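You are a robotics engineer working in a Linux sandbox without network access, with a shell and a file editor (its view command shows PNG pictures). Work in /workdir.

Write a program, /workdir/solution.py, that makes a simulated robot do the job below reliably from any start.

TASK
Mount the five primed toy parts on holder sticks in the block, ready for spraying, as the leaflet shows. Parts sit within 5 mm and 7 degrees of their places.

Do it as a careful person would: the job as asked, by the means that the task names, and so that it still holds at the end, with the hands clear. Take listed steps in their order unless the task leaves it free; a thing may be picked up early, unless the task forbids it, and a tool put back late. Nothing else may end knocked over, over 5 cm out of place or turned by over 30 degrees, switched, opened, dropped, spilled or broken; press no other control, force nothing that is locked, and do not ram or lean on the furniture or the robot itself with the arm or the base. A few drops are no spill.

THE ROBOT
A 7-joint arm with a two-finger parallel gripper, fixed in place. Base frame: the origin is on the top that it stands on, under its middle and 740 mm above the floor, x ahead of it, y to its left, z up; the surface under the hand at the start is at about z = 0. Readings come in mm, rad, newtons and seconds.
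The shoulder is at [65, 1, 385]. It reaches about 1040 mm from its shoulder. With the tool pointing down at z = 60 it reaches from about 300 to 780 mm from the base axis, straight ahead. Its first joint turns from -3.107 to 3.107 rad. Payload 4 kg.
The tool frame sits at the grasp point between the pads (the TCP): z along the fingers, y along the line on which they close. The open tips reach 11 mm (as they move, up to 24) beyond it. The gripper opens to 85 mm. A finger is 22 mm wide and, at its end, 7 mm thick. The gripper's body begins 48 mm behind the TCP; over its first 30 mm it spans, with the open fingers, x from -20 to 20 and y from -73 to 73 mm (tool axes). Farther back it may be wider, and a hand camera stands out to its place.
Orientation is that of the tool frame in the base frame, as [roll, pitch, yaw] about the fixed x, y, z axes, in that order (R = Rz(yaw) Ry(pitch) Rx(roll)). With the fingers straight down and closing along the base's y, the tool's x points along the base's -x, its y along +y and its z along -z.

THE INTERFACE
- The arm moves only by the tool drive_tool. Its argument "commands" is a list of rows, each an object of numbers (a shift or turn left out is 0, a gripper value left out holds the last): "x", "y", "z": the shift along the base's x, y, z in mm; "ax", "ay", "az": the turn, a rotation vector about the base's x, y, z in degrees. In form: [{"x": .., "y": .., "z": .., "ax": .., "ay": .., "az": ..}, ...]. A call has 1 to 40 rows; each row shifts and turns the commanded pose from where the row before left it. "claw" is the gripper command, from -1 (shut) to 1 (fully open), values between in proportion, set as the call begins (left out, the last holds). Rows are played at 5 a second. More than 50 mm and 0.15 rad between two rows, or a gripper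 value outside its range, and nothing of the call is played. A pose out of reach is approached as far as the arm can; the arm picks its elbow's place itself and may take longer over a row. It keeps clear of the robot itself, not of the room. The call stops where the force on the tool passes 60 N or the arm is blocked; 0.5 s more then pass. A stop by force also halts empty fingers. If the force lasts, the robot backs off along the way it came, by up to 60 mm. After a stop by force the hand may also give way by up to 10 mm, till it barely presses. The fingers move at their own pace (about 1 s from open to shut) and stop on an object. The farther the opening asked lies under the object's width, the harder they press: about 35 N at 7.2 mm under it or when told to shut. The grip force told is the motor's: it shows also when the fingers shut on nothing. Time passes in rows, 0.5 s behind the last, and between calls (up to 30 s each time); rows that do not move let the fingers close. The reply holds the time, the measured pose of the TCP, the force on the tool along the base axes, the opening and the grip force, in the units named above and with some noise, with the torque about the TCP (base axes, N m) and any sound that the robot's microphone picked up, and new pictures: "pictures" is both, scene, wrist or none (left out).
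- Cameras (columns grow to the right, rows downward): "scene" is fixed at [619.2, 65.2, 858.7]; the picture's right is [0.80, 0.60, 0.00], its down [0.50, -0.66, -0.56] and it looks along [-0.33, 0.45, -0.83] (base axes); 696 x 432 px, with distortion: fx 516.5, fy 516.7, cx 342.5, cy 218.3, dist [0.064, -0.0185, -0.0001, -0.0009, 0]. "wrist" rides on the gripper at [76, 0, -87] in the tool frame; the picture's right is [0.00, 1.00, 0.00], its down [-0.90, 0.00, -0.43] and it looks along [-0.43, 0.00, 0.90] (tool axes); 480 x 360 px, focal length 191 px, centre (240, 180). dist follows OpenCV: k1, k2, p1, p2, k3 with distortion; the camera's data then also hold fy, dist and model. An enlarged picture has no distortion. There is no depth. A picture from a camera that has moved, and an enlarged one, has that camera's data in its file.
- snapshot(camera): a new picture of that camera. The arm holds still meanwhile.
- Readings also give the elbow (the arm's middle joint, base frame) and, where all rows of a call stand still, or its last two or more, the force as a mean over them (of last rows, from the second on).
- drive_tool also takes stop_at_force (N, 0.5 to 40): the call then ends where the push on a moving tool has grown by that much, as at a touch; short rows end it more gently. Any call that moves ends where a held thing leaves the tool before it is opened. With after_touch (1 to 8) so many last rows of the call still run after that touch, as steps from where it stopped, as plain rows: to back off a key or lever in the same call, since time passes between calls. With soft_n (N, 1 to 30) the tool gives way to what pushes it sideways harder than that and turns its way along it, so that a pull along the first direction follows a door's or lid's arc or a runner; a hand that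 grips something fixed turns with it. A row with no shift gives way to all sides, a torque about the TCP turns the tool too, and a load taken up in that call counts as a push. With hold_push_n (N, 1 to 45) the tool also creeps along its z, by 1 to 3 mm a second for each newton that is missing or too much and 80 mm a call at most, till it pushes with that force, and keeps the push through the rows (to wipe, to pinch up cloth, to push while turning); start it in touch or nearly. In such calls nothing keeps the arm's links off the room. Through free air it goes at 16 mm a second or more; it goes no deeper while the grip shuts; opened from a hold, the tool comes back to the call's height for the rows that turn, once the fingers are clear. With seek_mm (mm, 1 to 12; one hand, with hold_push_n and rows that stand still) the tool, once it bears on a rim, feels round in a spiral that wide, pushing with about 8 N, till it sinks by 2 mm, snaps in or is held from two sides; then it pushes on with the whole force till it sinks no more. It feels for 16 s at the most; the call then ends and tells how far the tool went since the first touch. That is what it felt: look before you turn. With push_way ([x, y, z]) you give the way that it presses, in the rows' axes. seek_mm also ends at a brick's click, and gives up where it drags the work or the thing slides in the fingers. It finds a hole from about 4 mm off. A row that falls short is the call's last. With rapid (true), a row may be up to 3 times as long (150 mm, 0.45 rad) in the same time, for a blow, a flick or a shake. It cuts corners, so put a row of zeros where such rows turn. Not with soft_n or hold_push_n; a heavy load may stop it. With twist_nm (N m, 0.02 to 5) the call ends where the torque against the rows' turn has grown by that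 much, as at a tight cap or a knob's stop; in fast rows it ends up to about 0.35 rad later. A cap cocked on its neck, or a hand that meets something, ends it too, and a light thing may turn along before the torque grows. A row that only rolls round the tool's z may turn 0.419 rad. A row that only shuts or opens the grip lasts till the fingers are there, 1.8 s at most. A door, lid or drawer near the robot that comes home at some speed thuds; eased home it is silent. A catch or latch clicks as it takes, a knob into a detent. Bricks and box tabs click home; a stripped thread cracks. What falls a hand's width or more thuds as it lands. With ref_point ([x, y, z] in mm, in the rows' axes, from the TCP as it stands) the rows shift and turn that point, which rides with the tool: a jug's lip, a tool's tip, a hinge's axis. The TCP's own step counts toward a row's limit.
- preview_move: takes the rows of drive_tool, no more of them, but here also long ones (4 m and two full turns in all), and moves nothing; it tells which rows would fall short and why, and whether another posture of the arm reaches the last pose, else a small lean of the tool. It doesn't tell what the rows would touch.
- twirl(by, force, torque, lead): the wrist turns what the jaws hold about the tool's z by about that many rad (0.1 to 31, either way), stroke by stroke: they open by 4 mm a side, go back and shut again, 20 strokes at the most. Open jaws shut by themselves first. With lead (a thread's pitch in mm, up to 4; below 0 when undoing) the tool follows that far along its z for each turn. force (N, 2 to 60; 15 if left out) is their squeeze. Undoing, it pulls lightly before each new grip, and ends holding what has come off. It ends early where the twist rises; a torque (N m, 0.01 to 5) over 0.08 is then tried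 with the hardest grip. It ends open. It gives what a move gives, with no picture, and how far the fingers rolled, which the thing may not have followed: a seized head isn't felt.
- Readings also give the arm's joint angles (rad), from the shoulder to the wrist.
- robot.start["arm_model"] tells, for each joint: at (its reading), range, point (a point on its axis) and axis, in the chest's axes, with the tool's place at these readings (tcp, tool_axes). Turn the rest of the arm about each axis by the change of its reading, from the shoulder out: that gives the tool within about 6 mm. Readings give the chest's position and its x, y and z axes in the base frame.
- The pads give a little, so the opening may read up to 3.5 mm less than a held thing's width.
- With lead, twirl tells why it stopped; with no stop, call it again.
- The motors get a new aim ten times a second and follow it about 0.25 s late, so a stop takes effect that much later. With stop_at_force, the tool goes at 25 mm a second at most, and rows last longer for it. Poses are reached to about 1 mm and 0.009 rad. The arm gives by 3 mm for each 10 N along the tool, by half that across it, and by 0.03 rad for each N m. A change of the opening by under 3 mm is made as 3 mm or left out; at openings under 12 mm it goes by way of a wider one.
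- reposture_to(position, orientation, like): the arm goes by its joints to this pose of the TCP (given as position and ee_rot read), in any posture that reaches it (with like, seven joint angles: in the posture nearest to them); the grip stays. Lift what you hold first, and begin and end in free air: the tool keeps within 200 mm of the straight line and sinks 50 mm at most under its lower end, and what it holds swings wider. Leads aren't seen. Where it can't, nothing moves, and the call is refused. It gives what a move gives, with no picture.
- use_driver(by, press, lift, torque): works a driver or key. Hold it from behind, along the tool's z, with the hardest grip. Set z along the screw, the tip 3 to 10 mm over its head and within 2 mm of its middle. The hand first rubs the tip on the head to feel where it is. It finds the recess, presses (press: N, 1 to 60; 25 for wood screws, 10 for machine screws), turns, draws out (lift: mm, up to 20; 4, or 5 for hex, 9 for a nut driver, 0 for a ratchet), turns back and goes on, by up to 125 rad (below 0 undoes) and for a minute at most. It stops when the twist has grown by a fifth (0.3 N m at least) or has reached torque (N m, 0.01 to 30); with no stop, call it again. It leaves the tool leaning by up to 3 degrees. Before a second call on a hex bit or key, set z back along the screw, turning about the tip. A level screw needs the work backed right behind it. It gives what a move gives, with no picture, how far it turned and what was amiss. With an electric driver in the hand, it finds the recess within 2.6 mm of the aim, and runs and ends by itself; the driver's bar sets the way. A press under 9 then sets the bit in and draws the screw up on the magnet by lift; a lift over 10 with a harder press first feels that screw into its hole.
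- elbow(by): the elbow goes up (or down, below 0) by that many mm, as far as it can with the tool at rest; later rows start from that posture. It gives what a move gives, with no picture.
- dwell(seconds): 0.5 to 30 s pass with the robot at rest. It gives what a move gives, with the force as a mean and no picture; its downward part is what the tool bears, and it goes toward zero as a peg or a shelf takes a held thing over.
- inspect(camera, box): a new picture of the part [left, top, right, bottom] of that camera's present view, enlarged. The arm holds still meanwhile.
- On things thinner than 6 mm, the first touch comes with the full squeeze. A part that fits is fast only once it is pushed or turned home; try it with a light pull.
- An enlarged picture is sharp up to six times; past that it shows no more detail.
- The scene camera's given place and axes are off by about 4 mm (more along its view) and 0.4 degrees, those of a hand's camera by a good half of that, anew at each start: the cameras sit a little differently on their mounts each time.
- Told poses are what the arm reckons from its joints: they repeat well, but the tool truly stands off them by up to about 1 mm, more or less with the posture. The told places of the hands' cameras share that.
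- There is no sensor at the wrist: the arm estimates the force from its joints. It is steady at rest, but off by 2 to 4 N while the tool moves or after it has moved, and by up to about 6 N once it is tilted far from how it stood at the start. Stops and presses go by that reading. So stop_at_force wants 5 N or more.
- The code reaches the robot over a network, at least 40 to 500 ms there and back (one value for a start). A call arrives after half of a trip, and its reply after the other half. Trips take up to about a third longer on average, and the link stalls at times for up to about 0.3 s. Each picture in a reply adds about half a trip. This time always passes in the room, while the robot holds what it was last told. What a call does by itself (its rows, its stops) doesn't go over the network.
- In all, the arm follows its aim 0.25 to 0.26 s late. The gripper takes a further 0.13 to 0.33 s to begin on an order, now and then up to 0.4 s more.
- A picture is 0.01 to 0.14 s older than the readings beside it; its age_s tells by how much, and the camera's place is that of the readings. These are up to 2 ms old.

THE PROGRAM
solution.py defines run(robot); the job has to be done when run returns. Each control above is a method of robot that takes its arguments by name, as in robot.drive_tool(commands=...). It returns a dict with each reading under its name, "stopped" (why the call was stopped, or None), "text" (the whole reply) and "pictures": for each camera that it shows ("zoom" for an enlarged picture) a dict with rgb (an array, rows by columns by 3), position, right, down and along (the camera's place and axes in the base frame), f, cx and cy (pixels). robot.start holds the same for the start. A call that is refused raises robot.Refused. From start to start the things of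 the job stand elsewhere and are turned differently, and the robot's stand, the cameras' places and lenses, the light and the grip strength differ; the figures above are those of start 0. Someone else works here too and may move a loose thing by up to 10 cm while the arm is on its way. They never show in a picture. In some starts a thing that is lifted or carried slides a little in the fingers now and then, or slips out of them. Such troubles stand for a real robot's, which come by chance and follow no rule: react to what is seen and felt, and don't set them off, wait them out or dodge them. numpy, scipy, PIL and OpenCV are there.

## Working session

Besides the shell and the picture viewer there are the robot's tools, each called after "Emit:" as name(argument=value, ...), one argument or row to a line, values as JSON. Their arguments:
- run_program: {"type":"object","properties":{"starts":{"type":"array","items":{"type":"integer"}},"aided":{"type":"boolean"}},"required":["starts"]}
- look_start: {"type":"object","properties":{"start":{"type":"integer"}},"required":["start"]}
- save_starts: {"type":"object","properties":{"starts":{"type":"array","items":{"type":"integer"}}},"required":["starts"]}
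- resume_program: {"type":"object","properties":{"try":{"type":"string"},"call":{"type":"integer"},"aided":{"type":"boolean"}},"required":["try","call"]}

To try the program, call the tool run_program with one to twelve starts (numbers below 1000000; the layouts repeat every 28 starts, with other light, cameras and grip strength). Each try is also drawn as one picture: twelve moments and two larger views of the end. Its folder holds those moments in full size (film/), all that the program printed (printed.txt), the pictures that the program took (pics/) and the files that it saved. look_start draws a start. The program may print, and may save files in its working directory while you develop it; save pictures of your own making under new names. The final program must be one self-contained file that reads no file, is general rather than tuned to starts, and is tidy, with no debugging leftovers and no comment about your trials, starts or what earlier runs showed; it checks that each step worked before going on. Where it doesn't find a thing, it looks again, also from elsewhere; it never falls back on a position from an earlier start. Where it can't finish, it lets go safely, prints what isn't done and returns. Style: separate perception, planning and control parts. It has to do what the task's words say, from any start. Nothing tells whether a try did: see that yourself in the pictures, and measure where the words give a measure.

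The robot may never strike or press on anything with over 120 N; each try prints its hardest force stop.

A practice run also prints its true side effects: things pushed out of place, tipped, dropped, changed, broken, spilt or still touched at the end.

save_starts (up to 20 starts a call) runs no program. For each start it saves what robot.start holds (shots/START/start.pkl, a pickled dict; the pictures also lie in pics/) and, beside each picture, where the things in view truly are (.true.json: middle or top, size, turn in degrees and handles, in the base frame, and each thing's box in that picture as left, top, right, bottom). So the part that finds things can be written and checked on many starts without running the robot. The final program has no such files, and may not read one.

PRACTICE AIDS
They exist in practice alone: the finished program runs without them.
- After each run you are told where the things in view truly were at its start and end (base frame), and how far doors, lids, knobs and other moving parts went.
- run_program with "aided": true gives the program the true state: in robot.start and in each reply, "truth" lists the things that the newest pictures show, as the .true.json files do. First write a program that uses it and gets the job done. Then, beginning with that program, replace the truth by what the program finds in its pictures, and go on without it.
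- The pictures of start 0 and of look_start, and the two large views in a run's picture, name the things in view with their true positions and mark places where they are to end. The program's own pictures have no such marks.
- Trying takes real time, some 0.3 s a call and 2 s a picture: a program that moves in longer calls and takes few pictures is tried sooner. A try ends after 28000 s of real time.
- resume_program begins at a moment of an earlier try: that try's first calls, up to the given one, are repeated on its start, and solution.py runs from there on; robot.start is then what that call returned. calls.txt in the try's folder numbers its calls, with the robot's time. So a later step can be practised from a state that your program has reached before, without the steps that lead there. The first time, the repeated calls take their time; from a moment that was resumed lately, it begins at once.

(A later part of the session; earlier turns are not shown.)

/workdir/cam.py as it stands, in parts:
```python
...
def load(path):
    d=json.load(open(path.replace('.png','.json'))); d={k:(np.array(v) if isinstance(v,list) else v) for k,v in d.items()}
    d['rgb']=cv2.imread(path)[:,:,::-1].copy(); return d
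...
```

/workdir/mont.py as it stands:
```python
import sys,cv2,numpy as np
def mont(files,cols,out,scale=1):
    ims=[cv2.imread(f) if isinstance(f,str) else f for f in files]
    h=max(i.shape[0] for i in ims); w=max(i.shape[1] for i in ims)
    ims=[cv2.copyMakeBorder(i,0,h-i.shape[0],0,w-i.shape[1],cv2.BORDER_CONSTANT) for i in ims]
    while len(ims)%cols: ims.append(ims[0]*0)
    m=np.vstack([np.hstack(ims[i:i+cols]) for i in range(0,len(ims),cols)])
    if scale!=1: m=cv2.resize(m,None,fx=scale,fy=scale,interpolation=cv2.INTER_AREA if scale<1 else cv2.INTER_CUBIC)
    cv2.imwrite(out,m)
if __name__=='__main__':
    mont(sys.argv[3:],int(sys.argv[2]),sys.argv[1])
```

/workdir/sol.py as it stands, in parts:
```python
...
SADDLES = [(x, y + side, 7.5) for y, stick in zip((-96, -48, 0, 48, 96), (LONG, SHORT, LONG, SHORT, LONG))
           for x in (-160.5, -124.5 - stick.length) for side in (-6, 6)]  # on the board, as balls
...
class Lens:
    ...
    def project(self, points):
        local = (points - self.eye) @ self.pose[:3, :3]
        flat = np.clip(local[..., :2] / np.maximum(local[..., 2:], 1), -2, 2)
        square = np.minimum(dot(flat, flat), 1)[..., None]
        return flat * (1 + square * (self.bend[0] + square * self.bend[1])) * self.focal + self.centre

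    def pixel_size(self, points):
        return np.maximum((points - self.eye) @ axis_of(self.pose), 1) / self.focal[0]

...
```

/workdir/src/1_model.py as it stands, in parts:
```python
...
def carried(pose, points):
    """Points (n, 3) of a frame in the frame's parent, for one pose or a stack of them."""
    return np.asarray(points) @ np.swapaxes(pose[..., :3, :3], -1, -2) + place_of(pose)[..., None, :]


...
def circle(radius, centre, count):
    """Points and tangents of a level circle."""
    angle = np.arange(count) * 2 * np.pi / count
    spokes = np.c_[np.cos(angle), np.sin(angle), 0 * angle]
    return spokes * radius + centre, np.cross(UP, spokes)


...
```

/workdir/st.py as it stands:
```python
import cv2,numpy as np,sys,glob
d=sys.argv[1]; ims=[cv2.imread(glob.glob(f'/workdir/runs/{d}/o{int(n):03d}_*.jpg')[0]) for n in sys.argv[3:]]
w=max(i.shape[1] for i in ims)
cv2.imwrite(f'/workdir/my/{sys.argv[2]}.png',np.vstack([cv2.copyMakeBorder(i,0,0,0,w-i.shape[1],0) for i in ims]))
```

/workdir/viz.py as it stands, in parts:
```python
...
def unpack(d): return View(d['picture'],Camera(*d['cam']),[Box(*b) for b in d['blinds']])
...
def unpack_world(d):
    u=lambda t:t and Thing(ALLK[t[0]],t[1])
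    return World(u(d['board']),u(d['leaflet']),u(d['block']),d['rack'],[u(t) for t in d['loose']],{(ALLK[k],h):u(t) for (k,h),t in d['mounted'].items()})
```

Emit:
run_program(
  starts=[20,13],
)

```text
start 20: the program ran to its end; ended at 1218 s after 709 calls; force stops 1, the hardest at 60 N; side effects: batch stick0 on the floor; picture: runs/026_start20/film.png
truly, at the start (base frame, mm): stick block middle [316.0, 430.0, 32.0], turned 35.0 degrees; long holder stick middle [386.0, 256.0, 25.0], turned 179.0 degrees; long holder stick middle [290.0, 257.0, 25.0], turned 179.0 degrees; long holder stick middle [194.0, 258.0, 25.0], turned 179.0 degrees; short holder stick middle [338.0, 275.0, 25.0], turned 179.0 degrees; short holder stick middle [242.0, 277.0, 25.0], turned 179.0 degrees; primed toy head middle [413.0, 796.0, 34.0], turned -12.0 degrees; primed toy head middle [289.0, 766.0, 34.0], turned 20.0 degrees; primed toy head middle [182.0, 627.0, 34.0], turned 127.0 degrees; primed toy body middle [167.0, 496.0, 37.0], turned 94.0 degrees; primed toy body middle [147.0, 362.0, 37.0], turned 171.0 degrees; spraying stand leaflet middle [-5.0, 450.0, 133.0], turned 92.0 degrees; work board middle [289.0, 467.0, 12.0], turned 89.0 degrees
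truly, at the end (base frame, mm): stick block middle [316.0, 430.0, 32.0], turned 35.0 degrees; long holder stick middle [642.0, 331.0, -733.0], turned -149.0 degrees; long holder stick middle [361.0, 488.0, 87.0], turned 163.0 degrees; long holder stick middle [304.0, 448.0, 87.0], turned -66.0 degrees; short holder stick middle [300.0, 392.0, 68.0], turned 65.0 degrees; primed toy head middle [413.0, 796.0, 34.0], turned -12.0 degrees; primed toy head middle [289.0, 766.0, 34.0], turned 20.0 degrees; primed toy head middle [182.0, 629.0, 34.0], turned 126.0 degrees; primed toy body middle [189.0, 511.0, 37.0], turned 66.0 degrees; primed toy body middle [358.0, 432.0, 117.0], turned -79.0 degrees; spraying stand leaflet middle [-5.0, 450.0, 133.0], turned 92.0 degrees; work board middle [289.0, 467.0, 12.0], turned 89.0 degrees
Trouble: the long stick has left the fingers; Not all things are in sight.; Trouble: the short stick has left the fingers; Not all things are in sight.; Trouble: the grip on the short stick failed at an opening of 26 mm; Not all things are in sight.; Not all things are in sight.; Trouble: the body has left the fingers; Not all things are in sight.; Trouble: the seat of the body isn't where it was; Not all things are in sight.; Trouble: the seat of the body isn't where it was; Not mounted: 1 x long stick, 1 x body, 3 x head [1581s]

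start 13: the program ran to its end; ended at 777 s after 484 calls; force stops 0; side effects: none; picture: runs/026_start13/film.png
truly, at the start (base frame, mm): stick block middle [311.0, 438.0, 32.0], turned 89.0 degrees; long holder stick middle [436.0, 225.0, 25.0], turned 179.0 degrees; long holder stick middle [340.0, 228.0, 25.0], turned 179.0 degrees; long holder stick middle [244.0, 230.0, 25.0], turned 179.0 degrees; short holder stick middle [389.0, 246.0, 25.0], turned 179.0 degrees; short holder stick middle [293.0, 248.0, 25.0], turned 179.0 degrees; primed toy head middle [397.0, 409.0, 34.0], turned 169.0 degrees; primed toy head middle [454.0, 771.0, 34.0], turned 42.0 degrees; primed toy head middle [369.0, 648.0, 34.0], turned 88.0 degrees; primed toy body middle [371.0, 775.0, 37.0], turned 45.0 degrees; primed toy body middle [446.0, 530.0, 37.0], turned 120.0 degrees; spraying stand leaflet middle [34.0, 500.0, 133.0], turned 78.0 degrees; work board middle [341.0, 438.0, 12.0], turned 89.0 degrees
truly, at the end (base frame, mm): stick block middle [311.0, 438.0, 32.0], turned 89.0 degrees; long holder stick middle [290.0, 509.0, 87.0], turned -114.0 degrees; long holder stick middle [289.0, 439.0, 87.0], turned -24.0 degrees; long holder stick middle [286.0, 370.0, 87.0], turned -139.0 degrees; short holder stick middle [334.0, 473.0, 68.0], turned -16.0 degrees; short holder stick middle [332.0, 403.0, 68.0], turned -43.0 degrees; primed toy head middle [290.0, 509.0, 152.0], turned 9.0 degrees; primed toy head middle [285.0, 371.0, 152.0], turned 102.0 degrees; primed toy head middle [289.0, 439.0, 152.0], turned -32.0 degrees; primed toy body middle [332.0, 402.0, 117.0], turned 135.0 degrees; primed toy body middle [333.0, 473.0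, 117.0], turned 80.0 degrees; work board middle [341.0, 438.0, 12.0], turned 89.0 degrees; spraying stand leaflet middle [34.0, 500.0, 133.0], turned 78.0 degrees
All five parts are mounted. [805s]
```

```bash
cd /workdir; grep -v "identify_\|joint\|follow " runs/026_start20/log.txt | cut -c1-230 | sed -n 1,110p
```

```text
    0 survey
    0 get_bearings
    5     find_board board@[287.4 466.5   7.9]t0.1m0.68s0.9  o001_find_board
    8   travel cost 0.2 tilt 12 [ 0.93  0.7   0.02  1.01 -0.19  1.56  2.22]
   15   travel cost 0.7 tilt 27 [ 1.26  0.49  0.03  1.36  0.48  1.18 -1.41]
   17   travel cost 0.2 tilt 2 [ 1.43  0.41 -0.02  1.29 -0.04  1.45 -1.46]
   29     find_leaflet leafl@[ 94.8 455.2   7.6]t0.5m0.69s2.0  o003_find_leaflet
   30     find_block block@[316.2 433.   52. ]t0.0m0.39s2.0  o004_find_block
   37   travel cost 0.3 tilt 12 [ 1.29  0.64  0.02  1.8   0.33  0.67 -1.54]
   41   travel cost 0.5 tilt 17 [ 1.21  0.83 -0.03  1.21  0.24  1.34  0.67]
   45   travel cost 0.9 tilt 17 [ 0.45  0.51 -0.76  2.03  0.72  0.51  2.58]
   47    #21 drive_tool t56 [292.9, 390.2, 238.5] open 85.1 F [0.3, 0.6, -0.1]  
   49   travel cost 0.6 tilt 12 [ 0.93  0.71  0.01  1.   -0.18  1.57  2.22]
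   86   stock ['head@[181.7 628.6  27.5]t0.0m0.67s5.0', 'body@[147.  362.6  29. ]t0.0m0.66s4.9', 'body@[166.8 497.5  28.7]t0.0m0.65s5.4', 'head@[288.7 767.6  27.5]t0.0m0.64s3.2', 'short@[241.4 281.3  23.5]t88.0m0.46s4.0', 'head@[4
   86 fetch long stick
   91    #34 drive_tool t89 [343.7, 467.4, 360.7] open 26.1 F [-0.5, -0.8, -1.0]  
   96   travel cost 1.2 tilt 35 [ 0.2   0.85  0.    2.25  1.41 -0.6  -0.08]
  103    #47 drive_tool t107 [385.6, 242.4, 38.0] open 7.6 F [-1.5, 1.6, -0.2]  
  106    #49 drive_tool t110 [385.1, 242.9, 103.4] open 0.0 F [-0.1, 0.4, 0.2] stopped in row 4: the held thing left the tool; the commanded pose is  
  106 PRINT Trouble: the long stick has left the fingers
  106 survey
  107    #50 drive_tool t111 [385.1, 242.9, 103.2] open 26.1 F [-0.1, 0.4, 0.1]  heard: thud, thud
  110   travel cost 0.8 tilt 12 [ 1.33  0.45 -0.02  1.45  0.24  1.2  -1.45]
  146   stock ['head@[289.  766.8  28.1]t0.0m0.62s3.2', 'body@[147.4 362.3  29.9]t0.0m0.62s4.4', 'body@[167.3 496.8  29.7]t0.0m0.60s5.6', 'head@[182.  627.9  28.2]t0.0m0.58s5.0', 'long @[289.8 242.3  25.2]t88.5m0.47s3.5', 'short@[
  149   travel cost 1.1 tilt 27 [ 1.45  0.81 -0.46  1.04  0.81  1.39 -1.69]
  188   stock ['body@[147.2 362.5  29.3]t0.0m0.67s4.9', 'body@[167.1 497.1  29.4]t0.0m0.62s5.8', 'head@[288.9 766.4  28.1]t0.0m0.58s4.8', 'head@[182.  627.9  28.4]t0.0m0.56s6.0', 'head@[413.5 796.8  28.2]t0.0m0.47s4.0', 'short@[24
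  191   travel cost 0.5 tilt 2 [ 0.72  0.23 -0.06  1.74 -0.02  1.2  -0.78]
  229   stock ['head@[ 78.  268.6  15.9]t0.0m0.58s0.6', 'body@[147.3 362.3  29.6]t0.0m0.57s1.9', 'head@[181.1 628.   27.9]t0.0m0.53s2.0', 'head@[288.8 767.2  27.5]t0.0m0.51s4.0', 'body@[167.5 496.8  28.8]t0.0m0.49s2.0', 'long @[19
  232   travel cost 0.7 tilt 2 [ 1.02  0.59 -0.01  1.17 -0.03  1.4  -1.05]
  270   stock ['body@[147.4 362.4  29.6]t0.0m0.62s4.2', 'body@[167.3 497.   29.4]t0.0m0.60s5.5', 'head@[288.9 767.   27.8]t0.0m0.60s3.2', 'head@[181.9 628.   28.2]t0.0m0.52s5.0', 'short@[241.6 281.1  24.4]t88.3m0.46s4.0', 'short@[
  270 PRINT Not all things are in sight.
  270 fetch long stick
  276    #100 drive_tool t232 [324.7, 467.3, 362.6] open 26.1 F [0.3, -0.9, 0.0]  
  279   travel cost 1.9 tilt 15 [ 0.62  0.69  0.    2.41  1.08 -0.24 -0.14]
  280     gone? False head@[413.5 796.9  28.1]t0.0m0.43s3.0 [[0.0, 0.0], [0.3, 1.0]] o059_gone
  285    #112 drive_tool t247 [290.0, 243.2, 40.9] open 7.6 F [-0.6, 0.1, 0.8]  
  289     find_held long @[289.3 242.7  90.2]t88.8m0.62s0.5 moved [-0.3  0.2 -0. ] 0.2deg per view [[0.57, 0.4], [0.37, 0.09]] o061_find_held
  289 examine_held
  298   travel cost 1.0 tilt 60 [ 1.27  1.13  0.02  1.1   0.69  1.71 -0.93]
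  299     find_held long @[387.5 352.4 203.9]t82.3m0.72s1.2 moved [-1.1 -0.7  0.1] 1.5deg per view [[0.83, 0.41], [0.66, 0.82]] o062_find_held
  300 mount 2 
  306   travel cost 2.0 tilt 75 [ 1.52  1.42 -0.01  0.9   1.05  1.73  0.72]
  307     gone? False head@[413.5 796.9  28.1]t0.0m0.43s3.0 [[0.0, 0.0], [0.31, 1.0]] o063_gone
  308     find_held long @[359.8 488.4 156.3]t0.1m0.65s1.2 moved [-0.3  0.8 -0.1] 0.1deg per view [[0.69, 0.41], [0.62, 0.81]] o064_find_held
  311     find_held long @[360.6 488.  135.1]t0.0m0.65s1.2 moved [ 0.3 -0.6 -0.2] 0.1deg per view [[0.68, 0.4], [0.63, 0.79]] o066_find_held
  320    #135 drive_tool t276 [347.5, 496.3, 100.6] open 7.6 F [-1.3, -2.3, 9.1]  
  320   push True foot-seat [ 0.2  0.1 -0.5] F [-1.3, -2.3, 9.1]
  321     find_held long @[361.1 488.4 102.4]t0.6m0.67s0.8 moved [0.5 0.  0.3] 0.6deg per view [[0.68, 0.22], [0.66, 0.59]] o068_find_held
  324    #138 drive_tool t278 [347.4, 496.3, 100.4] open 26.4 F [0.7, 0.3, -0.8]  
  327   book long stick 2 True [0.2 0.1 0.7] 0.1
  327 fetch long stick
  335    #142 drive_tool t286 [316.3, 514.3, 142.6] open 26.4 F [0.1, -0.1, -2.2]  
  339   travel cost 5.3 tilt 5 [ 0.68  0.73 -0.54  2.43  1.65  0.32  2.  ]
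  340     gone? False head@[413.5 796.9  28.1]t0.0m0.43s3.0 [[0.0, 0.0], [0.33, 1.0]] o070_gone
  345    #155 drive_tool t302 [194.1, 265.8, 39.4] open 7.6 F [0.0, 1.0, -0.3]  
  349     find_held long @[193.3 244.9  91.1]t89.5m0.68s1.3 moved [ 0.  -0.1  0.1] 0.7deg per view [[0.64, 0.62], [0.71, 0.64]] o072_find_held
  349 mount 1 
  351    #161 REFUSED reposture_to it found no way there; nothing moved
  352    #162 REFUSED reposture_to it found no way there; nothing moved
  358   travel cost 2.8 tilt 84 [ 0.37  1.36 -0.04  2.05  1.33 -1.48  0.28]
  360     find_held long @[301.9 449.1 159.8]t0.8m0.71s1.2 moved [-1.3  0.8 -0.1] 0.8deg per view [[0.7, 0.67], [0.71, 0.57]] o073_find_held
  362     find_held long @[303.5 448.6 135.4]t0.7m0.68s1.2 moved [ 0.7 -0.   0.2] 0.5deg per view [[0.7, 0.63], [0.67, 0.57]] o075_find_held
  368    #176 drive_tool t322 [306.3, 433.6, 102.9] open 7.6 F [-2.7, -4.1, 14.1]  
  371   push True foot-seat [ 0.3  0.3 -4. ] F [-2.9, -1.3, 6.8]
  372     find_held long @[302.8 450.2 101.3]t1.4m0.68s1.2 moved [-0.3  1.4  0.4] 1.0deg per view [[0.69, 0.6], [0.67, 0.58]] o077_find_held
  375    #180 drive_tool t326 [305.8, 434.8, 78.5] open 26.4 F [-2.3, 0.6, 0.6]  
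  377   book long stick 1 True [-0.4  2.8 -0.1] 0.8
  377 fetch short stick
  382    #184 drive_tool t332 [312.2, 395.1, 119.5] open 26.4 F [-0.6, -0.2, 0.4]  
  385   travel cost 1.3 tilt 20 [ 0.51  0.73 -0.05  2.26  1.41 -0.27 -0.41]
  386     gone? False head@[413.5 796.9  28.1]t0.0m0.43s3.0 [[0.0, 0.0], [0.32, 1.0]] o079_gone
  391    #194 drive_tool t344 [337.6, 276.3, 40.9] open 7.6 F [-0.2, -0.4, -0.1]  
  395    #196 drive_tool t347 [338.3, 276.7, 106.4] open 0.0 F [-0.3, 0.4, 0.0] stopped in row 4: the held thing left the tool; the commanded pose is  
  395 PRINT Trouble: the short stick has left the fingers
  395 survey
  397    #197 drive_tool t348 [338.3, 276.8, 106.4] open 26.1 F [-0.3, 0.3, -0.1]  
  401   travel cost 0.7 tilt 12 [ 1.35  0.45 -0.01  1.44  0.24  1.21 -1.45]
  404   book long stick 2 True [-0.2 -0.1  0.8] 0.1
  404   book long stick 1 True [-0.2 -0.2  0.7] 0.5
  441   stock ['body@[147.3 362.5  29.6]t0.0m0.63s4.2', 'head@[289.  766.9  28.1]t0.0m0.62s3.2', 'body@[167.1 497.1  29.4]t0.0m0.61s5.3', 'head@[182.  628.1  28.1]t0.0m0.59s5.0', 'short@[371.8 294.1  19.6]t84.3m0.46s4.0', 'head@[4
  444   travel cost 1.1 tilt 27 [ 1.45  0.81 -0.45  1.03  0.81  1.4  -1.69]
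  447   book long stick 2 True [-0.1 -0.4  1.1] 0.8
  447   book long stick 1 True [-0.4 -0.3  1.1] 0.6
  489   stock ['body@[147.3 362.5  29.6]t0.0m0.65s4.9', 'body@[167.2 497.   29.6]t0.0m0.58s5.8', 'head@[289.  766.3  28.3]t0.9m0.57s4.5', 'head@[182.1 627.7  28.6]t0.0m0.55s6.0', 'head@[413.5 796.6  28.4]t0.0m0.49s3.9', 'short@[24
  492   travel cost 0.5 tilt 2 [ 0.73  0.23 -0.04  1.74 -0.02  1.2  -0.78]
  495   book long stick 2 True [ 0.2 -0.7  1.1] 0.1
  495   book long stick 1 True [ 0.2 -0.2  0.2] 0.3
  534   stock ['head@[181.1 628.6  25.6]t23.4m0.55s2.0', 'body@[147.7 362.1  30. ]t0.0m0.53s1.9', 'body@[167.7 496.4  28.8]t0.0m0.52s2.0', 'head@[288.8 767.   27.6]t0.0m0.50s4.0', 'head@[413.4 797.4  27.9]t0.0m0.49s2.0', 'short@[3
  537   travel cost 0.7 tilt 2 [ 1.02  0.6  -0.03  1.17 -0.02  1.4  -1.05]
  540   book long stick 2 True [-0.  -0.2  0.3] 0.2
  540   book long stick 1 True [-0.1 -0.4  0.5] 0.5
  573   stock ['body@[147.3 362.5  29.5]t0.0m0.62s4.2', 'head@[288.9 766.9  27.9]t0.0m0.61s3.2', 'body@[167.2 497.1  29.3]t0.0m0.61s5.4', 'head@[181.9 628.1  28.2]t0.0m0.53s5.0', 'short@[371.8 294.3  19.5]t84.6m0.51s4.0', 'head@[4
  573 PRINT Not all things are in sight.
  573 fetch short stick
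  580    #255 drive_tool t477 [324.8, 467.7, 363.4] open 26.1 F [0.2, -0.1, -0.7]  
  583   travel cost 3.5 tilt 21 [ 0.61  0.72 -0.06  2.41  1.28 -0.33 -0.39]
  584     gone? False head@[413.5 797.1  28. ]t0.0m0.45s3.0 [[0.0, 0.0], [0.3, 1.0]] o131_gone
  589    #267 drive_tool t492 [244.4, 276.8, 44.5] open 7.9 F [-0.5, 0.3, 0.2]  
  593     find_held short@[241.5 281.1  89.1]t88.1m0.59s0.2 moved [-0.5 -0.7 -0.4] 0.5deg per view [[0.59, 0.24], [0.0, 0.0]] o133_find_held
  593 examine_held
  596    #273 REFUSED reposture_to it found no way there; nothing moved
  596    #274 REFUSED reposture_to it found no way there; nothing moved
  602   travel cost 1.1 tilt 60 [ 1.43  0.66  0.01  1.94  1.4   1.05 -1.73]
  603     find_held short@[402.5 413.2 279.3]t112.7m0.58s1.0 moved [-0.9  0.1 -0.2] 1.5deg per view [[0.56, 0.25], [0.59, 0.76]] o134_find_held
  603 mount 1 
  611   travel cost 2.6 tilt 69 [ 0.42  1.31 -0.    1.19 -0.96  1.54 -0.56]
  613     find_held short@[357.  433.8 124.4]t0.5m0.77s0.2 moved [-0.8 -0.2 -0.1] 0.5deg per view [[0.77, 0.22], [0.0, 0.0]] o135_find_held
  615     find_held short@[356.1 433.1  96.6]t0.5m0.77s0.2 moved [-0.2  0.2 -0.3] 0.2deg per view [[0.77, 0.23], [0.0, 0.0]] o137_find_held
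  623   push True foot-seat [0.  0.5 0.4] F [-1.9, 0.2, -0.3]
  624     find_held short@[357.3 433.6  70.9]t0.1m0.00s0.0 moved [ 0.1 -0.1  0.2] 0.0deg per view [[0.0, 0.02], [0.0, 0.0]] o139_find_held
```

View /workdir/runs/026_start20/film.png

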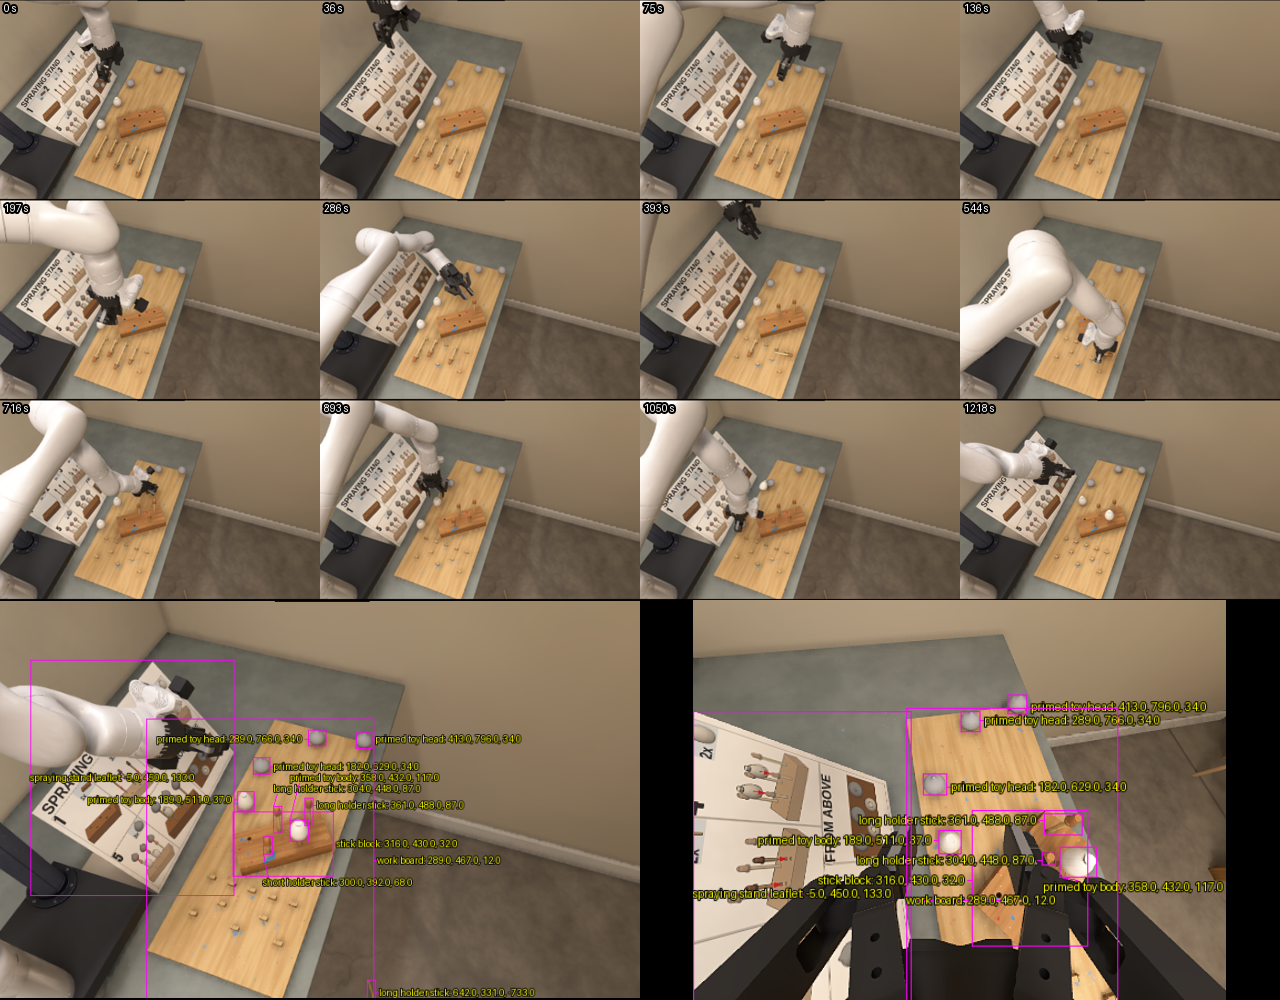

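```bash
cd /workdir; grep -v "identify_\|follow \|book\|gone?" runs/026_start20/log.txt | cut -c1-250 | sed -n '/o139_find_held/,$p' | grep -v "stock\|travel cost.*tilt \(2\|12\|27\) " | head -90; sed -n '44,51p;193,198p' runs/026_start20/calls.txt | cut -c1-400
```

```text
  624     find_held short@[357.3 433.6  70.9]t0.1m0.00s0.0 moved [ 0.1 -0.1  0.2] 0.0deg per view [[0.0, 0.02], [0.0, 0.0]] o139_find_held
  627    #296 drive_tool t522 [373.3, 420.9, 74.7] open 26.4 F [-1.6, 0.3, -0.3]  
  630 fetch short stick
  632    #300 drive_tool t526 [418.1, 386.4, 96.0] open 26.4 F [-1.2, 0.1, -1.8]  
  637   travel cost 5.9 tilt 10 [ 0.65  0.82 -0.07  1.8  -0.08  0.67  2.6 ]
  644    #310 drive_tool t543 [364.1, 295.0, 44.8] open 27.7 F [-2.1, 1.5, 15.9]  
  646    #311 drive_tool t544 [364.3, 291.0, 37.3] open 26.4 F [1.2, -0.9, 2.6] stopped in row 2: the force on the tool passed its limit at 60 N (the  stops so far: 1, the hardest at 60 N
  649    #312 drive_tool t545 [364.3, 290.9, 37.4] open 26.4 F [1.2, -1.1, 2.5]  stops so far: 1, the hardest at 60 N
  650    #313 drive_tool t546 [364.5, 291.0, 91.9] open 26.4 F [-0.1, 0.3, -1.8]  stops so far: 1, the hardest at 60 N
  650 PRINT Trouble: the grip on the short stick failed at an opening of 26 mm
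  650 survey
  651    #314 drive_tool t547 [364.5, 291.0, 91.6] open 26.4 F [-0.1, 0.3, -1.9]  stops so far: 1, the hardest at 60 N
  653    #315 reposture_to t550 [343.9, 467.9, 360.8] open 26.4 F [0.0, 0.7, -1.4]  stops so far: 1, the hardest at 60 N
  692    #329 reposture_to t580 [287.4, 509.8, 359.7] open 26.4 F [0.8, 1.0, -0.7]  stops so far: 1, the hardest at 60 N
  693    #330 reposture_to t583 [245.0, 551.7, 360.1] open 26.4 F [-0.5, 0.0, -0.5]  stops so far: 1, the hardest at 60 N
  696    #331 reposture_to t588 [152.8, 628.0, 338.0] open 26.4 F [1.2, 0.5, -0.1]  stops so far: 1, the hardest at 60 N
  743    #345 reposture_to t621 [321.8, 267.6, 363.0] open 26.4 F [-0.4, 1.2, -2.0]  stops so far: 1, the hardest at 60 N
  785    #359 reposture_to t649 [324.8, 468.1, 362.7] open 26.4 F [-1.0, 0.7, -1.1]  stops so far: 1, the hardest at 60 N
  827 PRINT Not all things are in sight.
  827 fetch short stick
  832    #373 drive_tool t679 [325.0, 467.6, 363.2] open 26.4 F [-0.4, 1.0, -1.0]  stops so far: 1, the hardest at 60 N
  834    #374 reposture_to t684 [367.2, 407.4, 246.5] open 26.4 F [-0.8, -0.4, -0.5]  stops so far: 1, the hardest at 60 N
  837    #375 reposture_to t689 [377.4, 336.5, 148.6] open 26.4 F [-0.5, 1.0, -0.2]  stops so far: 1, the hardest at 60 N
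  839    #376 reposture_to t692 [367.6, 293.9, 98.3] open 26.4 F [-1.8, 0.3, -2.2]  stops so far: 1, the hardest at 60 N
  839   travel cost 5.5 tilt 45 [ 0.36  1.24 -0.39  1.15  0.    1.49  2.61]
  841    #381 drive_tool t694 [369.7, 293.9, 77.1] open 26.4 F [-0.9, 0.2, -1.1]  stops so far: 1, the hardest at 60 N
  842    #382 drive_tool t696 [369.1, 293.7, 38.5] open 26.4 F [-0.8, -0.2, 0.0]  stops so far: 1, the hardest at 60 N
  843    #383 drive_tool t698 [370.0, 293.9, 38.5] open 26.4 F [-1.6, 0.1, -1.1]  stops so far: 1, the hardest at 60 N
  844    #384 drive_tool t698 [370.0, 294.0, 38.5] open 26.4 F [-1.6, 0.1, -1.0]  stops so far: 1, the hardest at 60 N
  844    #385 drive_tool t699 [369.2, 293.5, 39.7] open 26.4 F [-1.4, -0.6, -1.9]  stops so far: 1, the hardest at 60 N
  846    #386 drive_tool t701 [369.2, 293.5, 39.6] open 7.6 F [-1.1, -0.3, -3.3]  stops so far: 1, the hardest at 60 N
  847    #387 drive_tool t702 [369.1, 293.8, 51.8] open 7.6 F [-1.6, -0.7, -1.7]  stops so far: 1, the hardest at 60 N
  849    #388 drive_tool t704 [369.2, 293.5, 103.5] open 7.6 F [-1.3, 0.6, -2.8]  stops so far: 1, the hardest at 60 N
  850     find_held short@[372.  294.3  83.3]t85.1m0.16s0.1 moved [ 0.2  0.2 -0. ] 0.2deg per view [[0.16, 0.09], [0.0, 0.0]] o195_find_held
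  850 set_down 
  857    #391 reposture_to t710 [336.6, 484.3, 300.7] open 7.6 F [-0.5, 0.8, -1.3]  stops so far: 1, the hardest at 60 N
  861    #392 reposture_to t714 [312.8, 613.4, 94.9] open 7.6 F [-1.7, 1.1, 0.7]  stops so far: 1, the hardest at 60 N
  861   travel cost 1.9 tilt 46 [ 1.25  1.    0.    1.85 -0.3  -0.51  0.12]
  863     find_held short@[311.2 609.9  74.3]t85.0m0.19s0.1 moved [-0.6 -1.  -0.4] 0.2deg per view [[0.19, 0.06], [0.0, 0.01]] o196_find_held
  865    #397 drive_tool t716 [314.3, 612.7, 69.5] open 7.6 F [-0.3, 0.4, 0.5]  stops so far: 1, the hardest at 60 N
  867    #398 drive_tool t718 [315.2, 613.2, 39.9] open 7.6 F [-0.2, 1.0, 0.3]  stops so far: 1, the hardest at 60 N
  869    #399 drive_tool t720 [315.2, 613.3, 40.0] open 25.7 F [-0.4, 1.0, 0.2]  stops so far: 1, the hardest at 60 N
  869    #400 drive_tool t721 [309.0, 602.8, 67.4] open 25.7 F [-0.3, 1.4, 0.7]  stops so far: 1, the hardest at 60 N
  869 survey
  870    #401 drive_tool t722 [309.0, 602.9, 67.3] open 25.7 F [-0.3, 1.3, 0.6]  stops so far: 1, the hardest at 60 N
  872    #402 reposture_to t727 [221.1, 549.3, 257.7] open 25.7 F [0.0, 1.1, -1.1]  stops so far: 1, the hardest at 60 N
  873    #403 reposture_to t729 [232.5, 468.6, 361.5] open 25.7 F [0.2, 2.5, -0.9]  stops so far: 1, the hardest at 60 N
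  916    #417 reposture_to t757 [152.6, 628.0, 337.6] open 25.7 F [-0.1, 1.0, -0.8]  stops so far: 1, the hardest at 60 N
  966    #431 reposture_to t790 [322.6, 268.0, 363.1] open 25.7 F [-0.3, 0.3, -1.7]  stops so far: 1, the hardest at 60 N
 1012    #445 reposture_to t820 [324.5, 467.8, 362.7] open 25.7 F [-0.5, 0.8, -0.1]  stops so far: 1, the hardest at 60 N
 1051 PRINT Not all things are in sight.
 1051 fetch short stick
 1056    #459 drive_tool t848 [324.9, 467.4, 363.1] open 25.7 F [-0.5, 1.6, -0.2]  stops so far: 1, the hardest at 60 N
 1060    #460 reposture_to t854 [306.9, 600.9, 94.8] open 25.7 F [-0.9, 1.7, 0.3]  stops so far: 1, the hardest at 60 N
 1060   travel cost 2.8 tilt 35 [ 1.22  0.94 -0.    1.76 -0.55 -0.19  0.4 ]
 1062    #465 drive_tool t856 [306.7, 600.5, 79.3] open 25.7 F [-1.0, 1.6, 0.4]  stops so far: 1, the hardest at 60 N
 1064    #466 drive_tool t858 [306.5, 600.9, 39.7] open 25.7 F [-0.7, 0.9, 0.5]  stops so far: 1, the hardest at 60 N
 1064    #467 drive_tool t859 [306.4, 601.1, 39.9] open 25.7 F [-0.7, 0.9, 0.4]  stops so far: 1, the hardest at 60 N
 1065    #468 drive_tool t860 [306.8, 600.5, 39.5] open 25.7 F [0.3, 1.3, -0.1]  stops so far: 1, the hardest at 60 N
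 1065    #469 drive_tool t861 [306.9, 600.3, 40.5] open 25.7 F [-0.3, 0.6, 0.3]  stops so far: 1, the hardest at 60 N
 1067    #470 drive_tool t862 [307.0, 600.3, 40.4] open 7.6 F [-0.3, 0.6, 0.3]  stops so far: 1, the hardest at 60 N
 1068    #471 drive_tool t864 [306.5, 600.8, 51.6] open 7.6 F [-0.2, 1.4, 0.0]  stops so far: 1, the hardest at 60 N
 1070    #472 drive_tool t865 [307.1, 601.4, 105.9] open 7.6 F [-0.9, 0.7, 0.7]  stops so far: 1, the hardest at 60 N
 1071     find_held short@[313.2 613.   82.3]t84.4m0.60s0.6 moved [-0.1  0.7 -1.7] 0.5deg per view [[0.56, 0.27], [0.64, 0.32]] o249_find_held
 1071 mount 0 
 1072    #475 REFUSED reposture_to it found no way there; nothing moved
 1074    #476 reposture_to t868 [197.8, 551.8, 179.4] open 7.6 F [-0.4, 1.8, -0.3]  stops so far: 1, the hardest at 60 N
 1074    #477 REFUSED reposture_to it found no way there; nothing moved
 1076    #478 reposture_to t870 [172.1, 502.6, 210.8] open 7.6 F [-0.7, 0.1, -0.7]  stops so far: 1, the hardest at 60 N
 1076    #479 REFUSED reposture_to it found no way there; nothing moved
 1078    #480 drive_tool t872 [166.3, 448.1, 239.8] open 7.6 F [0.3, 0.2, -0.7]  stops so far: 1, the hardest at 60 N
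 1081    #481 reposture_to t875 [278.0, 396.6, 134.3] open 7.6 F [-0.4, 0.8, 0.8]  stops so far: 1, the hardest at 60 N
 1081   travel cost 1.2 tilt 49 [ 1.59  0.93 -0.01  1.89  1.14  0.96  0.38]
 1084     find_held short@[297.5 393.5 120.1]t0.5m0.65s1.1 moved [-2.2  1.4  1.2] 0.3deg per view [[0.72, 0.24], [0.64, 0.86]] o251_find_held
 1084     joint short@[297.1 393.6 120.3]t0.6m0.66s1.1 d[-0.5  0.1  0.2]0.1 | block@[315.7 430.6  52.3]t0.0m0.58s1.2 d[-0.5 -0.1  0.5]0.1 | scene d[-0.4 -0.2  0.1]0.0 o252_joint
 1085    #486 drive_tool t877 [279.7, 395.0, 110.3] open 7.6 F [0.3, 1.1, -0.1]  stops so far: 1, the hardest at 60 N
 1087     find_held short@[299.7 391.8  96.3]t0.1m0.63s1.1 moved [ 0.8 -0.1 -0.2] 0.2deg per view [[0.68, 0.26], [0.61, 0.86]] o253_find_held
 1087     joint short@[299.4 391.8  96.5]t0.3m0.61s1.1 d[-0.2  0.1  0.1]0.3 | block@[315.7 430.4  52.4]t0.1m0.60s1.2 d[ 0.  -0.1  0.1]0.0 | scene d[-0.5 -0.1  0.1]0.0 o254_joint
 1088    #489 drive_tool t878 [280.9, 395.6, 106.5] open 7.6 F [0.0, 0.5, -1.5]  stops so far: 1, the hardest at 60 N
 1089    #490 drive_tool t879 [280.1, 395.4, 106.7] open 7.6 F [0.9, 0.9, -0.1]  stops so far: 1, the hardest at 60 N
 1091    #491 drive_tool t881 [280.3, 395.7, 95.9] open 7.6 F [-1.1, 1.3, -0.5]  stops so far: 1, the hardest at 60 N
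 1093    #492 drive_tool t883 [279.9, 395.7, 78.1] open 7.6 F [0.8, -0.6, -0.5]  stops so far: 1, the hardest at 60 N
 1093   push True foot-seat [-0.5  0.1 -0.8] F [0.8, -0.6, -0.5]
 1095     find_held short@[299.9 392.4  64.4]t0.5m0.57s0.6 moved [ 0.5 -0.1  0.3] 0.3deg per view [[-0.04, 0.02], [0.61, 0.59]] o255_find_held
 1098    #495 drive_tool t885 [279.9, 395.6, 78.1] open 25.7 F [0.9, -0.2, -0.5]  stops so far: 1, the hardest at 60 N
 1099    #496 drive_tool t886 [235.5, 403.3, 118.0] open 25.7 F [-0.3, 0.9, -1.0]  stops so far: 1, the hardest at 60 N
 1100 fetch body
 1103    #499 drive_tool t889 [235.7, 403.2, 117.7] open 53.5 F [-0.4, 1.0, -0.9]  stops so far: 1, the hardest at 60 N
 1104    #500 reposture_to t892 [189.1, 431.4, 140.2] open 53.5 F [-0.4, 0.4, -1.4]  stops so far: 1, the hardest at 60 N
 1105    #501 reposture_to t893 [165.4, 498.8, 93.7] open 53.5 F [0.2, 0.9, -0.1]  stops so far: 1, the hardest at 60 N
44 103.5 s drive_tool
45 104.4 s drive_tool
46 105.4 s drive_tool
47 106.8 s drive_tool
48 108.1 s drive_tool
49 109.5 s drive_tool
50 110.8 s drive_tool
51 113.2 s reposture_to
193 345.4 s drive_tool
194 346.7 s drive_tool
195 348.1 s drive_tool
196 352.1 s reposture_to
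197 353.9 s reposture_to
198 354.0 s inspect
```

```bash
cd /workdir; grep -h -B3 -A3 "left the tool" runs/0*/log.txt | cut -c1-200 | grep -v "survey\|identify" | head -70
```

```text
  349    #194 drive_tool t302 [285.5, 91.5, 37.7] open 7.7 F [-0.1, 1.3, -2.1]  
  353     find_held short@[285.9 103.5  91.2]t89.9m0.61s0.5 moved [ 0.5 -0.6 -0. ] 1.0deg per view [[0.49, 0.23], [0.71, 0.26]] o051_find_held
  353 mount 0 
  357    #199 reposture_to t309 [297.6, 104.0, 120.4] open 0.0 F [-1.2, 1.5, -3.9] the held thing left the tool; the commanded pose is now the measured o stopped: the held thing left the tool; the com
  357 PRINT Trouble: the short stick has left the fingers
  357    #200 drive_tool t310 [297.6, 103.6, 120.3] open 26.0 F [-1.5, 1.8, -3.9]  
--
   96   travel cost 1.2 tilt 35 [ 0.2   0.85  0.    2.25  1.41 -0.6  -0.08]
   98     follow long @[385.3 240.3  24.3]t90.2m0.54s1.0 moved [-0.3 -0.7 -1.8] 1.0deg per view [[0.54, 0.92], [0.24, 0.09]] o018_follow
  103    #47 drive_tool t107 [385.6, 242.4, 38.0] open 7.6 F [-1.5, 1.6, -0.2]  
  106    #49 drive_tool t110 [385.1, 242.9, 103.4] open 0.0 F [-0.1, 0.4, 0.2] stopped in row 4: the held thing left the tool; the commanded pose is  
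  106 PRINT Trouble: the long stick has left the fingers
  107    #50 drive_tool t111 [385.1, 242.9, 103.2] open 26.1 F [-0.1, 0.4, 0.1]  heard: thud, thud
--
  386     gone? False head@[413.5 796.9  28.1]t0.0m0.43s3.0 [[0.0, 0.0], [0.32, 1.0]] o079_gone
  387     follow short@[337.8 279.6  24.6]t88.0m0.62s1.2 moved [-0.1  0.   0.4] 0.8deg per view [[0.63, 1.0], [0.59, 0.22]] o080_follow
  391    #194 drive_tool t344 [337.6, 276.3, 40.9] open 7.6 F [-0.2, -0.4, -0.1]  
  395    #196 drive_tool t347 [338.3, 276.7, 106.4] open 0.0 F [-0.3, 0.4, 0.0] stopped in row 4: the held thing left the tool; the commanded pose is  
  395 PRINT Trouble: the short stick has left the fingers
  397    #197 drive_tool t348 [338.3, 276.8, 106.4] open 26.1 F [-0.3, 0.3, -0.1]  
--
 1118    #513 drive_tool t905 [166.0, 499.4, 105.3] open 39.9 F [-0.5, 0.8, -2.8]  stops so far: 1, the hardest at 60 N
 1120     find_held body@[166.5 496.6  95.1]t0.3m0.50s1.1 moved [ 0.2 -0.5 -0.1] 0.5deg per view [[0.49, 0.57], [0.51, 0.56]] o260_find_held
 1120 examine_held
 1125    #516 reposture_to t910 [172.8, 600.6, 168.0] open 22.4 F [0.2, 1.2, 1.3] the held thing left the tool; the commanded pose is now the measured o stops so far: 1, the hardest at 60 N stopped: t
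 1125 PRINT Trouble: the body has left the fingers
 1127    #517 drive_tool t911 [171.8, 599.0, 165.7] open 26.1 F [0.3, 0.8, 0.4]  stops so far: 1, the hardest at 60 N
```

```bash
cd /workdir; grep -v "identify_\|book\|gone?\|^ *[0-9]*    #" runs/026_start20/log.txt | cut -c1-290 | sed -n '/fetch body/,$p' | grep -v "travel cost.*tilt \(2\|12\|27\) " | tail -42; sed -n '/^  630 fetch/,/^  650 survey/p' runs/026_start20/log.txt | cut -c1-220
```

```text
 1377     find_held body@[159.1 591.6  96.9]t47.4m0.56s1.1 moved [ 0.  -0.1  0.1] 1.5deg per view [[0.43, 0.83], [0.91, 0.3]] o326_find_held
 1377 mount 0 
 1391   travel cost 0.9 tilt 45 [ 1.46  0.71  0.02  2.37 -1.02 -0.74  0.07]
 1394     find_held body@[297.3 393.1 163.9]t4.2m0.77s1.5 moved [-1.5 -0.   0.2] 4.3deg per view [[0.76, 0.78], [0.78, 0.74]] o327_find_held
 1394     joint body@[297.3 393.  163.9]t4.3m0.77s1.5 d[-0.1 -0.  -0. ]0.1 | block@[315.7 430.4  52.2]t0.1m0.57s0.8 d[-0.3 -0.3  0. ]0.1 | scene d[-0.2  0.1 -0.2]0.0 | short@[299.7 392.2  63.9]t0.2m0.61s0.4 d[-0.4 -0.2 -0. ]0.1 o328_joint
 1398     find_held body@[300.2 392.4 135.1]t0.2m0.74s1.5 moved [0.5 0.4 0.3] 0.2deg per view [[0.72, 0.81], [0.77, 0.68]] o329_find_held
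 1398     joint body@[300.1 392.3 135.1]t0.2m0.76s1.5 d[-0.1 -0.1  0. ]0.1 | block@[315.5 430.3  52. ]t0.1m0.55s0.7 d[-0.2 -0.1 -0.2]0.0 | scene d[-0.2  0.2 -0.2]0.0 | short@[299.6 392.1  63.9]t0.2m0.12s0.0 d[-0.1 -0.1  0. ]0.0 o330_joint
 1398 PRINT Trouble: the seat of the body isn't where it was
 1398 survey
 1416     follow body@[357.5 432.6 109.3]t0.2m0.80s2.0 moved [ 0.  -0.2  0.1] 0.2deg per view [[0.76, 1.0], [0.84, 1.0]] o331_follow
 1416     follow long @[360.6 488.7 102.4]t0.2m0.56s1.6 moved [-0.  -0.3  0.2] 0.2deg per view [[0.49, 0.81], [0.63, 0.8]] o332_follow
 1416     follow long @[303.6 448.1 102.3]t0.5m0.56s1.7 moved [ 0.1 -0.4  0.2] 0.5deg per view [[0.51, 0.86], [0.63, 0.8]] o333_follow
 1416     follow short@[300.  392.2  64.6]t0.1m0.52s1.5 moved [-0.3 -0.1  0.4] 0.1deg per view [[0.54, 0.8], [0.49, 0.75]] o334_follow
 1438   stock ['head@[289.  766.8  28.1]t0.0m0.61s3.2', 'head@[182.4 629.4  28.3]t0.0m0.58s5.0', 'head@[413.5 797.2  28. ]t0.0m0.45s3.0'] [('short', 1), ('body', 1), ('long ', 2), ('long ', 1), ('short', 0)]
 1446     follow body@[357.4 432.6 109.3]t0.1m0.78s2.0 moved [-0.1 -0.1  0.1] 0.1deg per view [[0.72, 1.0], [0.84, 1.0]] o341_follow
 1446     follow long @[360.6 488.5 102.3]t0.3m0.66s1.6 moved [-0.1 -0.3  0.2] 0.3deg per view [[0.68, 0.8], [0.64, 0.81]] o342_follow
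 1446     follow long @[303.5 448.1 102.3]t0.5m0.66s1.6 moved [-0.1 -0.4  0.2] 0.5deg per view [[0.7, 0.79], [0.61, 0.8]] o343_follow
 1446     follow short@[300.  392.4  64.4]t0.3m0.59s1.5 moved [-0.4  0.1  0.2] 0.3deg per view [[0.66, 0.74], [0.51, 0.77]] o344_follow
 1475   stock ['head@[289.  766.7  27.8]t18.4m0.67s4.6', 'head@[182.2 629.5  28.3]t0.0m0.51s5.2', 'head@[413.5 796.9  28.3]t0.0m0.47s4.0'] [('short', 1), ('body', 1), ('long ', 2), ('long ', 1), ('short', 0)]
 1485     follow body@[357.8 432.1 109.9]t0.4m0.82s1.7 moved [ 0.3 -0.8  0.7] 0.4deg per view [[0.82, 1.0], [0.82, 0.74]] o352_follow
 1485     follow long @[360.7 488.3 102.9]t0.1m0.60s1.6 moved [ 0.1 -0.8  0.7] 0.1deg per view [[0.55, 0.82], [0.63, 0.81]] o353_follow
 1485     follow long @[303.8 448.2 102.1]t0.1m0.58s0.9 moved [ 0.3 -0.4 -0. ] 0.1deg per view [[0.59, 0.81], [0.17, 0.07]] o354_follow
 1485     follow short@[300.1 392.3  64.2]t0.4m0.48s1.5 moved [-0.3 -0.2  0. ] 0.4deg per view [[0.46, 0.76], [0.49, 0.74]] o355_follow
 1513   stock ['head@[181.9 629.3  26.5]t28.7m0.57s2.0', 'head@[413.5 797.4  27.9]t0.0m0.50s2.0', 'head@[288.8 767.2  27.6]t0.0m0.50s4.0'] [('short', 1), ('body', 1), ('long ', 2), ('long ', 1), ('short', 0)]
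 1522     follow body@[357.5 432.7 109. ]t0.1m0.77s2.0 moved [-0.  -0.2 -0.2] 0.1deg per view [[0.72, 1.0], [0.82, 1.0]] o363_follow
 1522     follow long @[360.5 489.  101.7]t0.2m0.54s1.6 moved [-0.3 -0.  -0.4] 0.2deg per view [[0.43, 0.79], [0.64, 0.81]] o364_follow
 1522     follow long @[303.5 448.3 102. ]t0.3m0.59s1.6 moved [-0.1 -0.3 -0.1] 0.3deg per view [[0.55, 0.8], [0.63, 0.79]] o365_follow
 1522     follow short@[300.2 392.3  64.2]t0.1m0.50s1.5 moved [-0.2 -0.3  0. ] 0.1deg per view [[0.5, 0.74], [0.49, 0.76]] o366_follow
 1543   stock ['head@[288.9 767.   27.8]t0.0m0.62s3.2', 'head@[182.2 629.7  28. ]t0.0m0.53s5.0', 'head@[413.5 797.2  27.9]t0.0m0.47s3.0'] [('short', 1), ('body', 1), ('long ', 2), ('long ', 1), ('short', 0)]
 1543 PRINT Not all things are in sight.
 1543 mount 0 
 1557   travel cost 1.0 tilt 46 [ 1.48  0.73  0.01  2.33 -1.16 -0.76  0.22]
 1560     find_held body@[299.4 393.2 164.4]t0.1m0.73s1.5 moved [-0.  -0.1  0.3] 0.2deg per view [[0.72, 0.8], [0.75, 0.71]] o373_find_held
 1560     joint body@[299.4 393.2 164.2]t0.1m0.74s1.5 d[-0.   0.  -0.2]0.1 | block@[315.9 430.6  52. ]t0.1m0.61s0.8 d[-0.3 -0.1 -0.2]0.1 | scene d[ 0.   0.1 -0.2]0.0 | short@[300.  392.1  64.2]t0.1m0.55s0.4 d[-0.2 -0.2 -0. ]0.1 o374_joint
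 1565     find_held body@[300.2 391.9 134. ]t0.2m0.73s1.5 moved [-0.1  0.2 -0.2] 0.2deg per view [[0.69, 0.79], [0.77, 0.71]] o375_find_held
 1565     joint body@[300.1 391.8 134. ]t0.2m0.75s1.5 d[-0.1 -0.  -0. ]0.1 | block@[315.6 430.5  51.8]t0.1m0.55s0.6 d[-0.4 -0.1 -0.2]0.0 | scene d[-0.2  0.1 -0.2]0.0 | short@[299.7 392.   64.2]t0.1m0.13s0.0 d[-0.3 -0.2  0. ]0.0 o376_joint
 1565 PRINT Trouble: the seat of the body isn't where it was
 1565 wind_up
 1565 set_down 
 1572   travel cost 5.4 tilt 46 [ 1.35  0.98 -0.03  2.33 -0.11 -0.96  0.12]
 1574     find_held body@[189.3 509.9  90.7]t0.2m0.61s1.4 moved [0.7 0.4 0.8] 0.1deg per view [[0.63, 0.81], [0.59, 0.56]] o377_find_held
 1581 PRINT Not mounted: 1 x long stick, 1 x body, 3 x head
  630 fetch short stick
  632    #300 drive_tool t526 [418.1, 386.4, 96.0] open 26.4 F [-1.2, 0.1, -1.8]  
  637   travel cost 5.9 tilt 10 [ 0.65  0.82 -0.07  1.8  -0.08  0.67  2.6 ]
  638     gone? False head@[413.5 797.1  28. ]t0.0m0.45s3.0 [[0.0, 0.0], [0.31, 1.0]] o141_gone
  639     follow short@[371.6 294.1  20. ]t84.8m0.66s1.6 moved [-0.3 -0.2  0.5] 0.2deg per view [[0.64, 1.0], [0.68, 0.64]] o142_follow
  644    #310 drive_tool t543 [364.1, 295.0, 44.8] open 27.7 F [-2.1, 1.5, 15.9]  
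  646    #311 drive_tool t544 [364.3, 291.0, 37.3] open 26.4 F [1.2, -0.9, 2.6] stopped in row 2: the force on the tool passed its limit at 60 N (the  stops so far: 1, the hardest at 60 N
  649    #312 drive_tool t545 [364.3, 290.9, 37.4] open 26.4 F [1.2, -1.1, 2.5]  stops so far: 1, the hardest at 60 N
  650    #313 drive_tool t546 [364.5, 291.0, 91.9] open 26.4 F [-0.1, 0.3, -1.8]  stops so far: 1, the hardest at 60 N
  650 PRINT Trouble: the grip on the short stick failed at an opening of 26 mm
  650 survey
```

```bash
cd /workdir; ls runs/026_start20/*stock.pkl | head -12 | tr '\n' ' '; cat > t13.py <<'E'
from viz import *
import sys,glob
f=pickle.load(open(sys.argv[1],'rb')); w=unpack_world(f['world']); views=[unpack(v) for v in f['views']]
ims=[]
for v in views[:2]:
    sad=carried(w.board.pose,SADDLES); im=cv2.resize(v.rgb[:,:,::-1],None,fx=3,fy=3,interpolation=cv2.INTER_CUBIC).copy()
    u=(v.project(sad)+.5)*3-.5
    for p,r in zip(u,5.5/v.pixel_size(sad)*3): cv2.circle(im,tuple(int(x) for x in p),int(r),(0,255,0),1)
    a=np.maximum(u.min(0)-60,0).astype(int); b=(u.max(0)+60).astype(int); im=im[a[1]:b[1],a[0]:b[0]]
    ims.append(cv2.resize(im,(int(im.shape[1]*600/im.shape[0]),600)))
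cv2.imwrite('my/b.png',np.hstack(ims))
E
python3 t13.py $(ls runs/026_start20/*stock.pkl | sed -n 9p); python3 st.py 026_start20 a 142 194 62 134
```

```text
runs/026_start20/o012_stock.pkl runs/026_start20/o023_stock.pkl runs/026_start20/o033_stock.pkl runs/026_start20/o043_stock.pkl runs/026_start20/o053_stock.pkl runs/026_start20/o087_stock.pkl runs/026_start20/o100_stock.pkl runs/026_start20/o113_stock.pkl runs/026_start20/o125_stock.pkl runs/026_start20/o149_stock.pkl runs/026_start20/o162_stock.pkl runs/026_start20/o175_stock.pkl 
```

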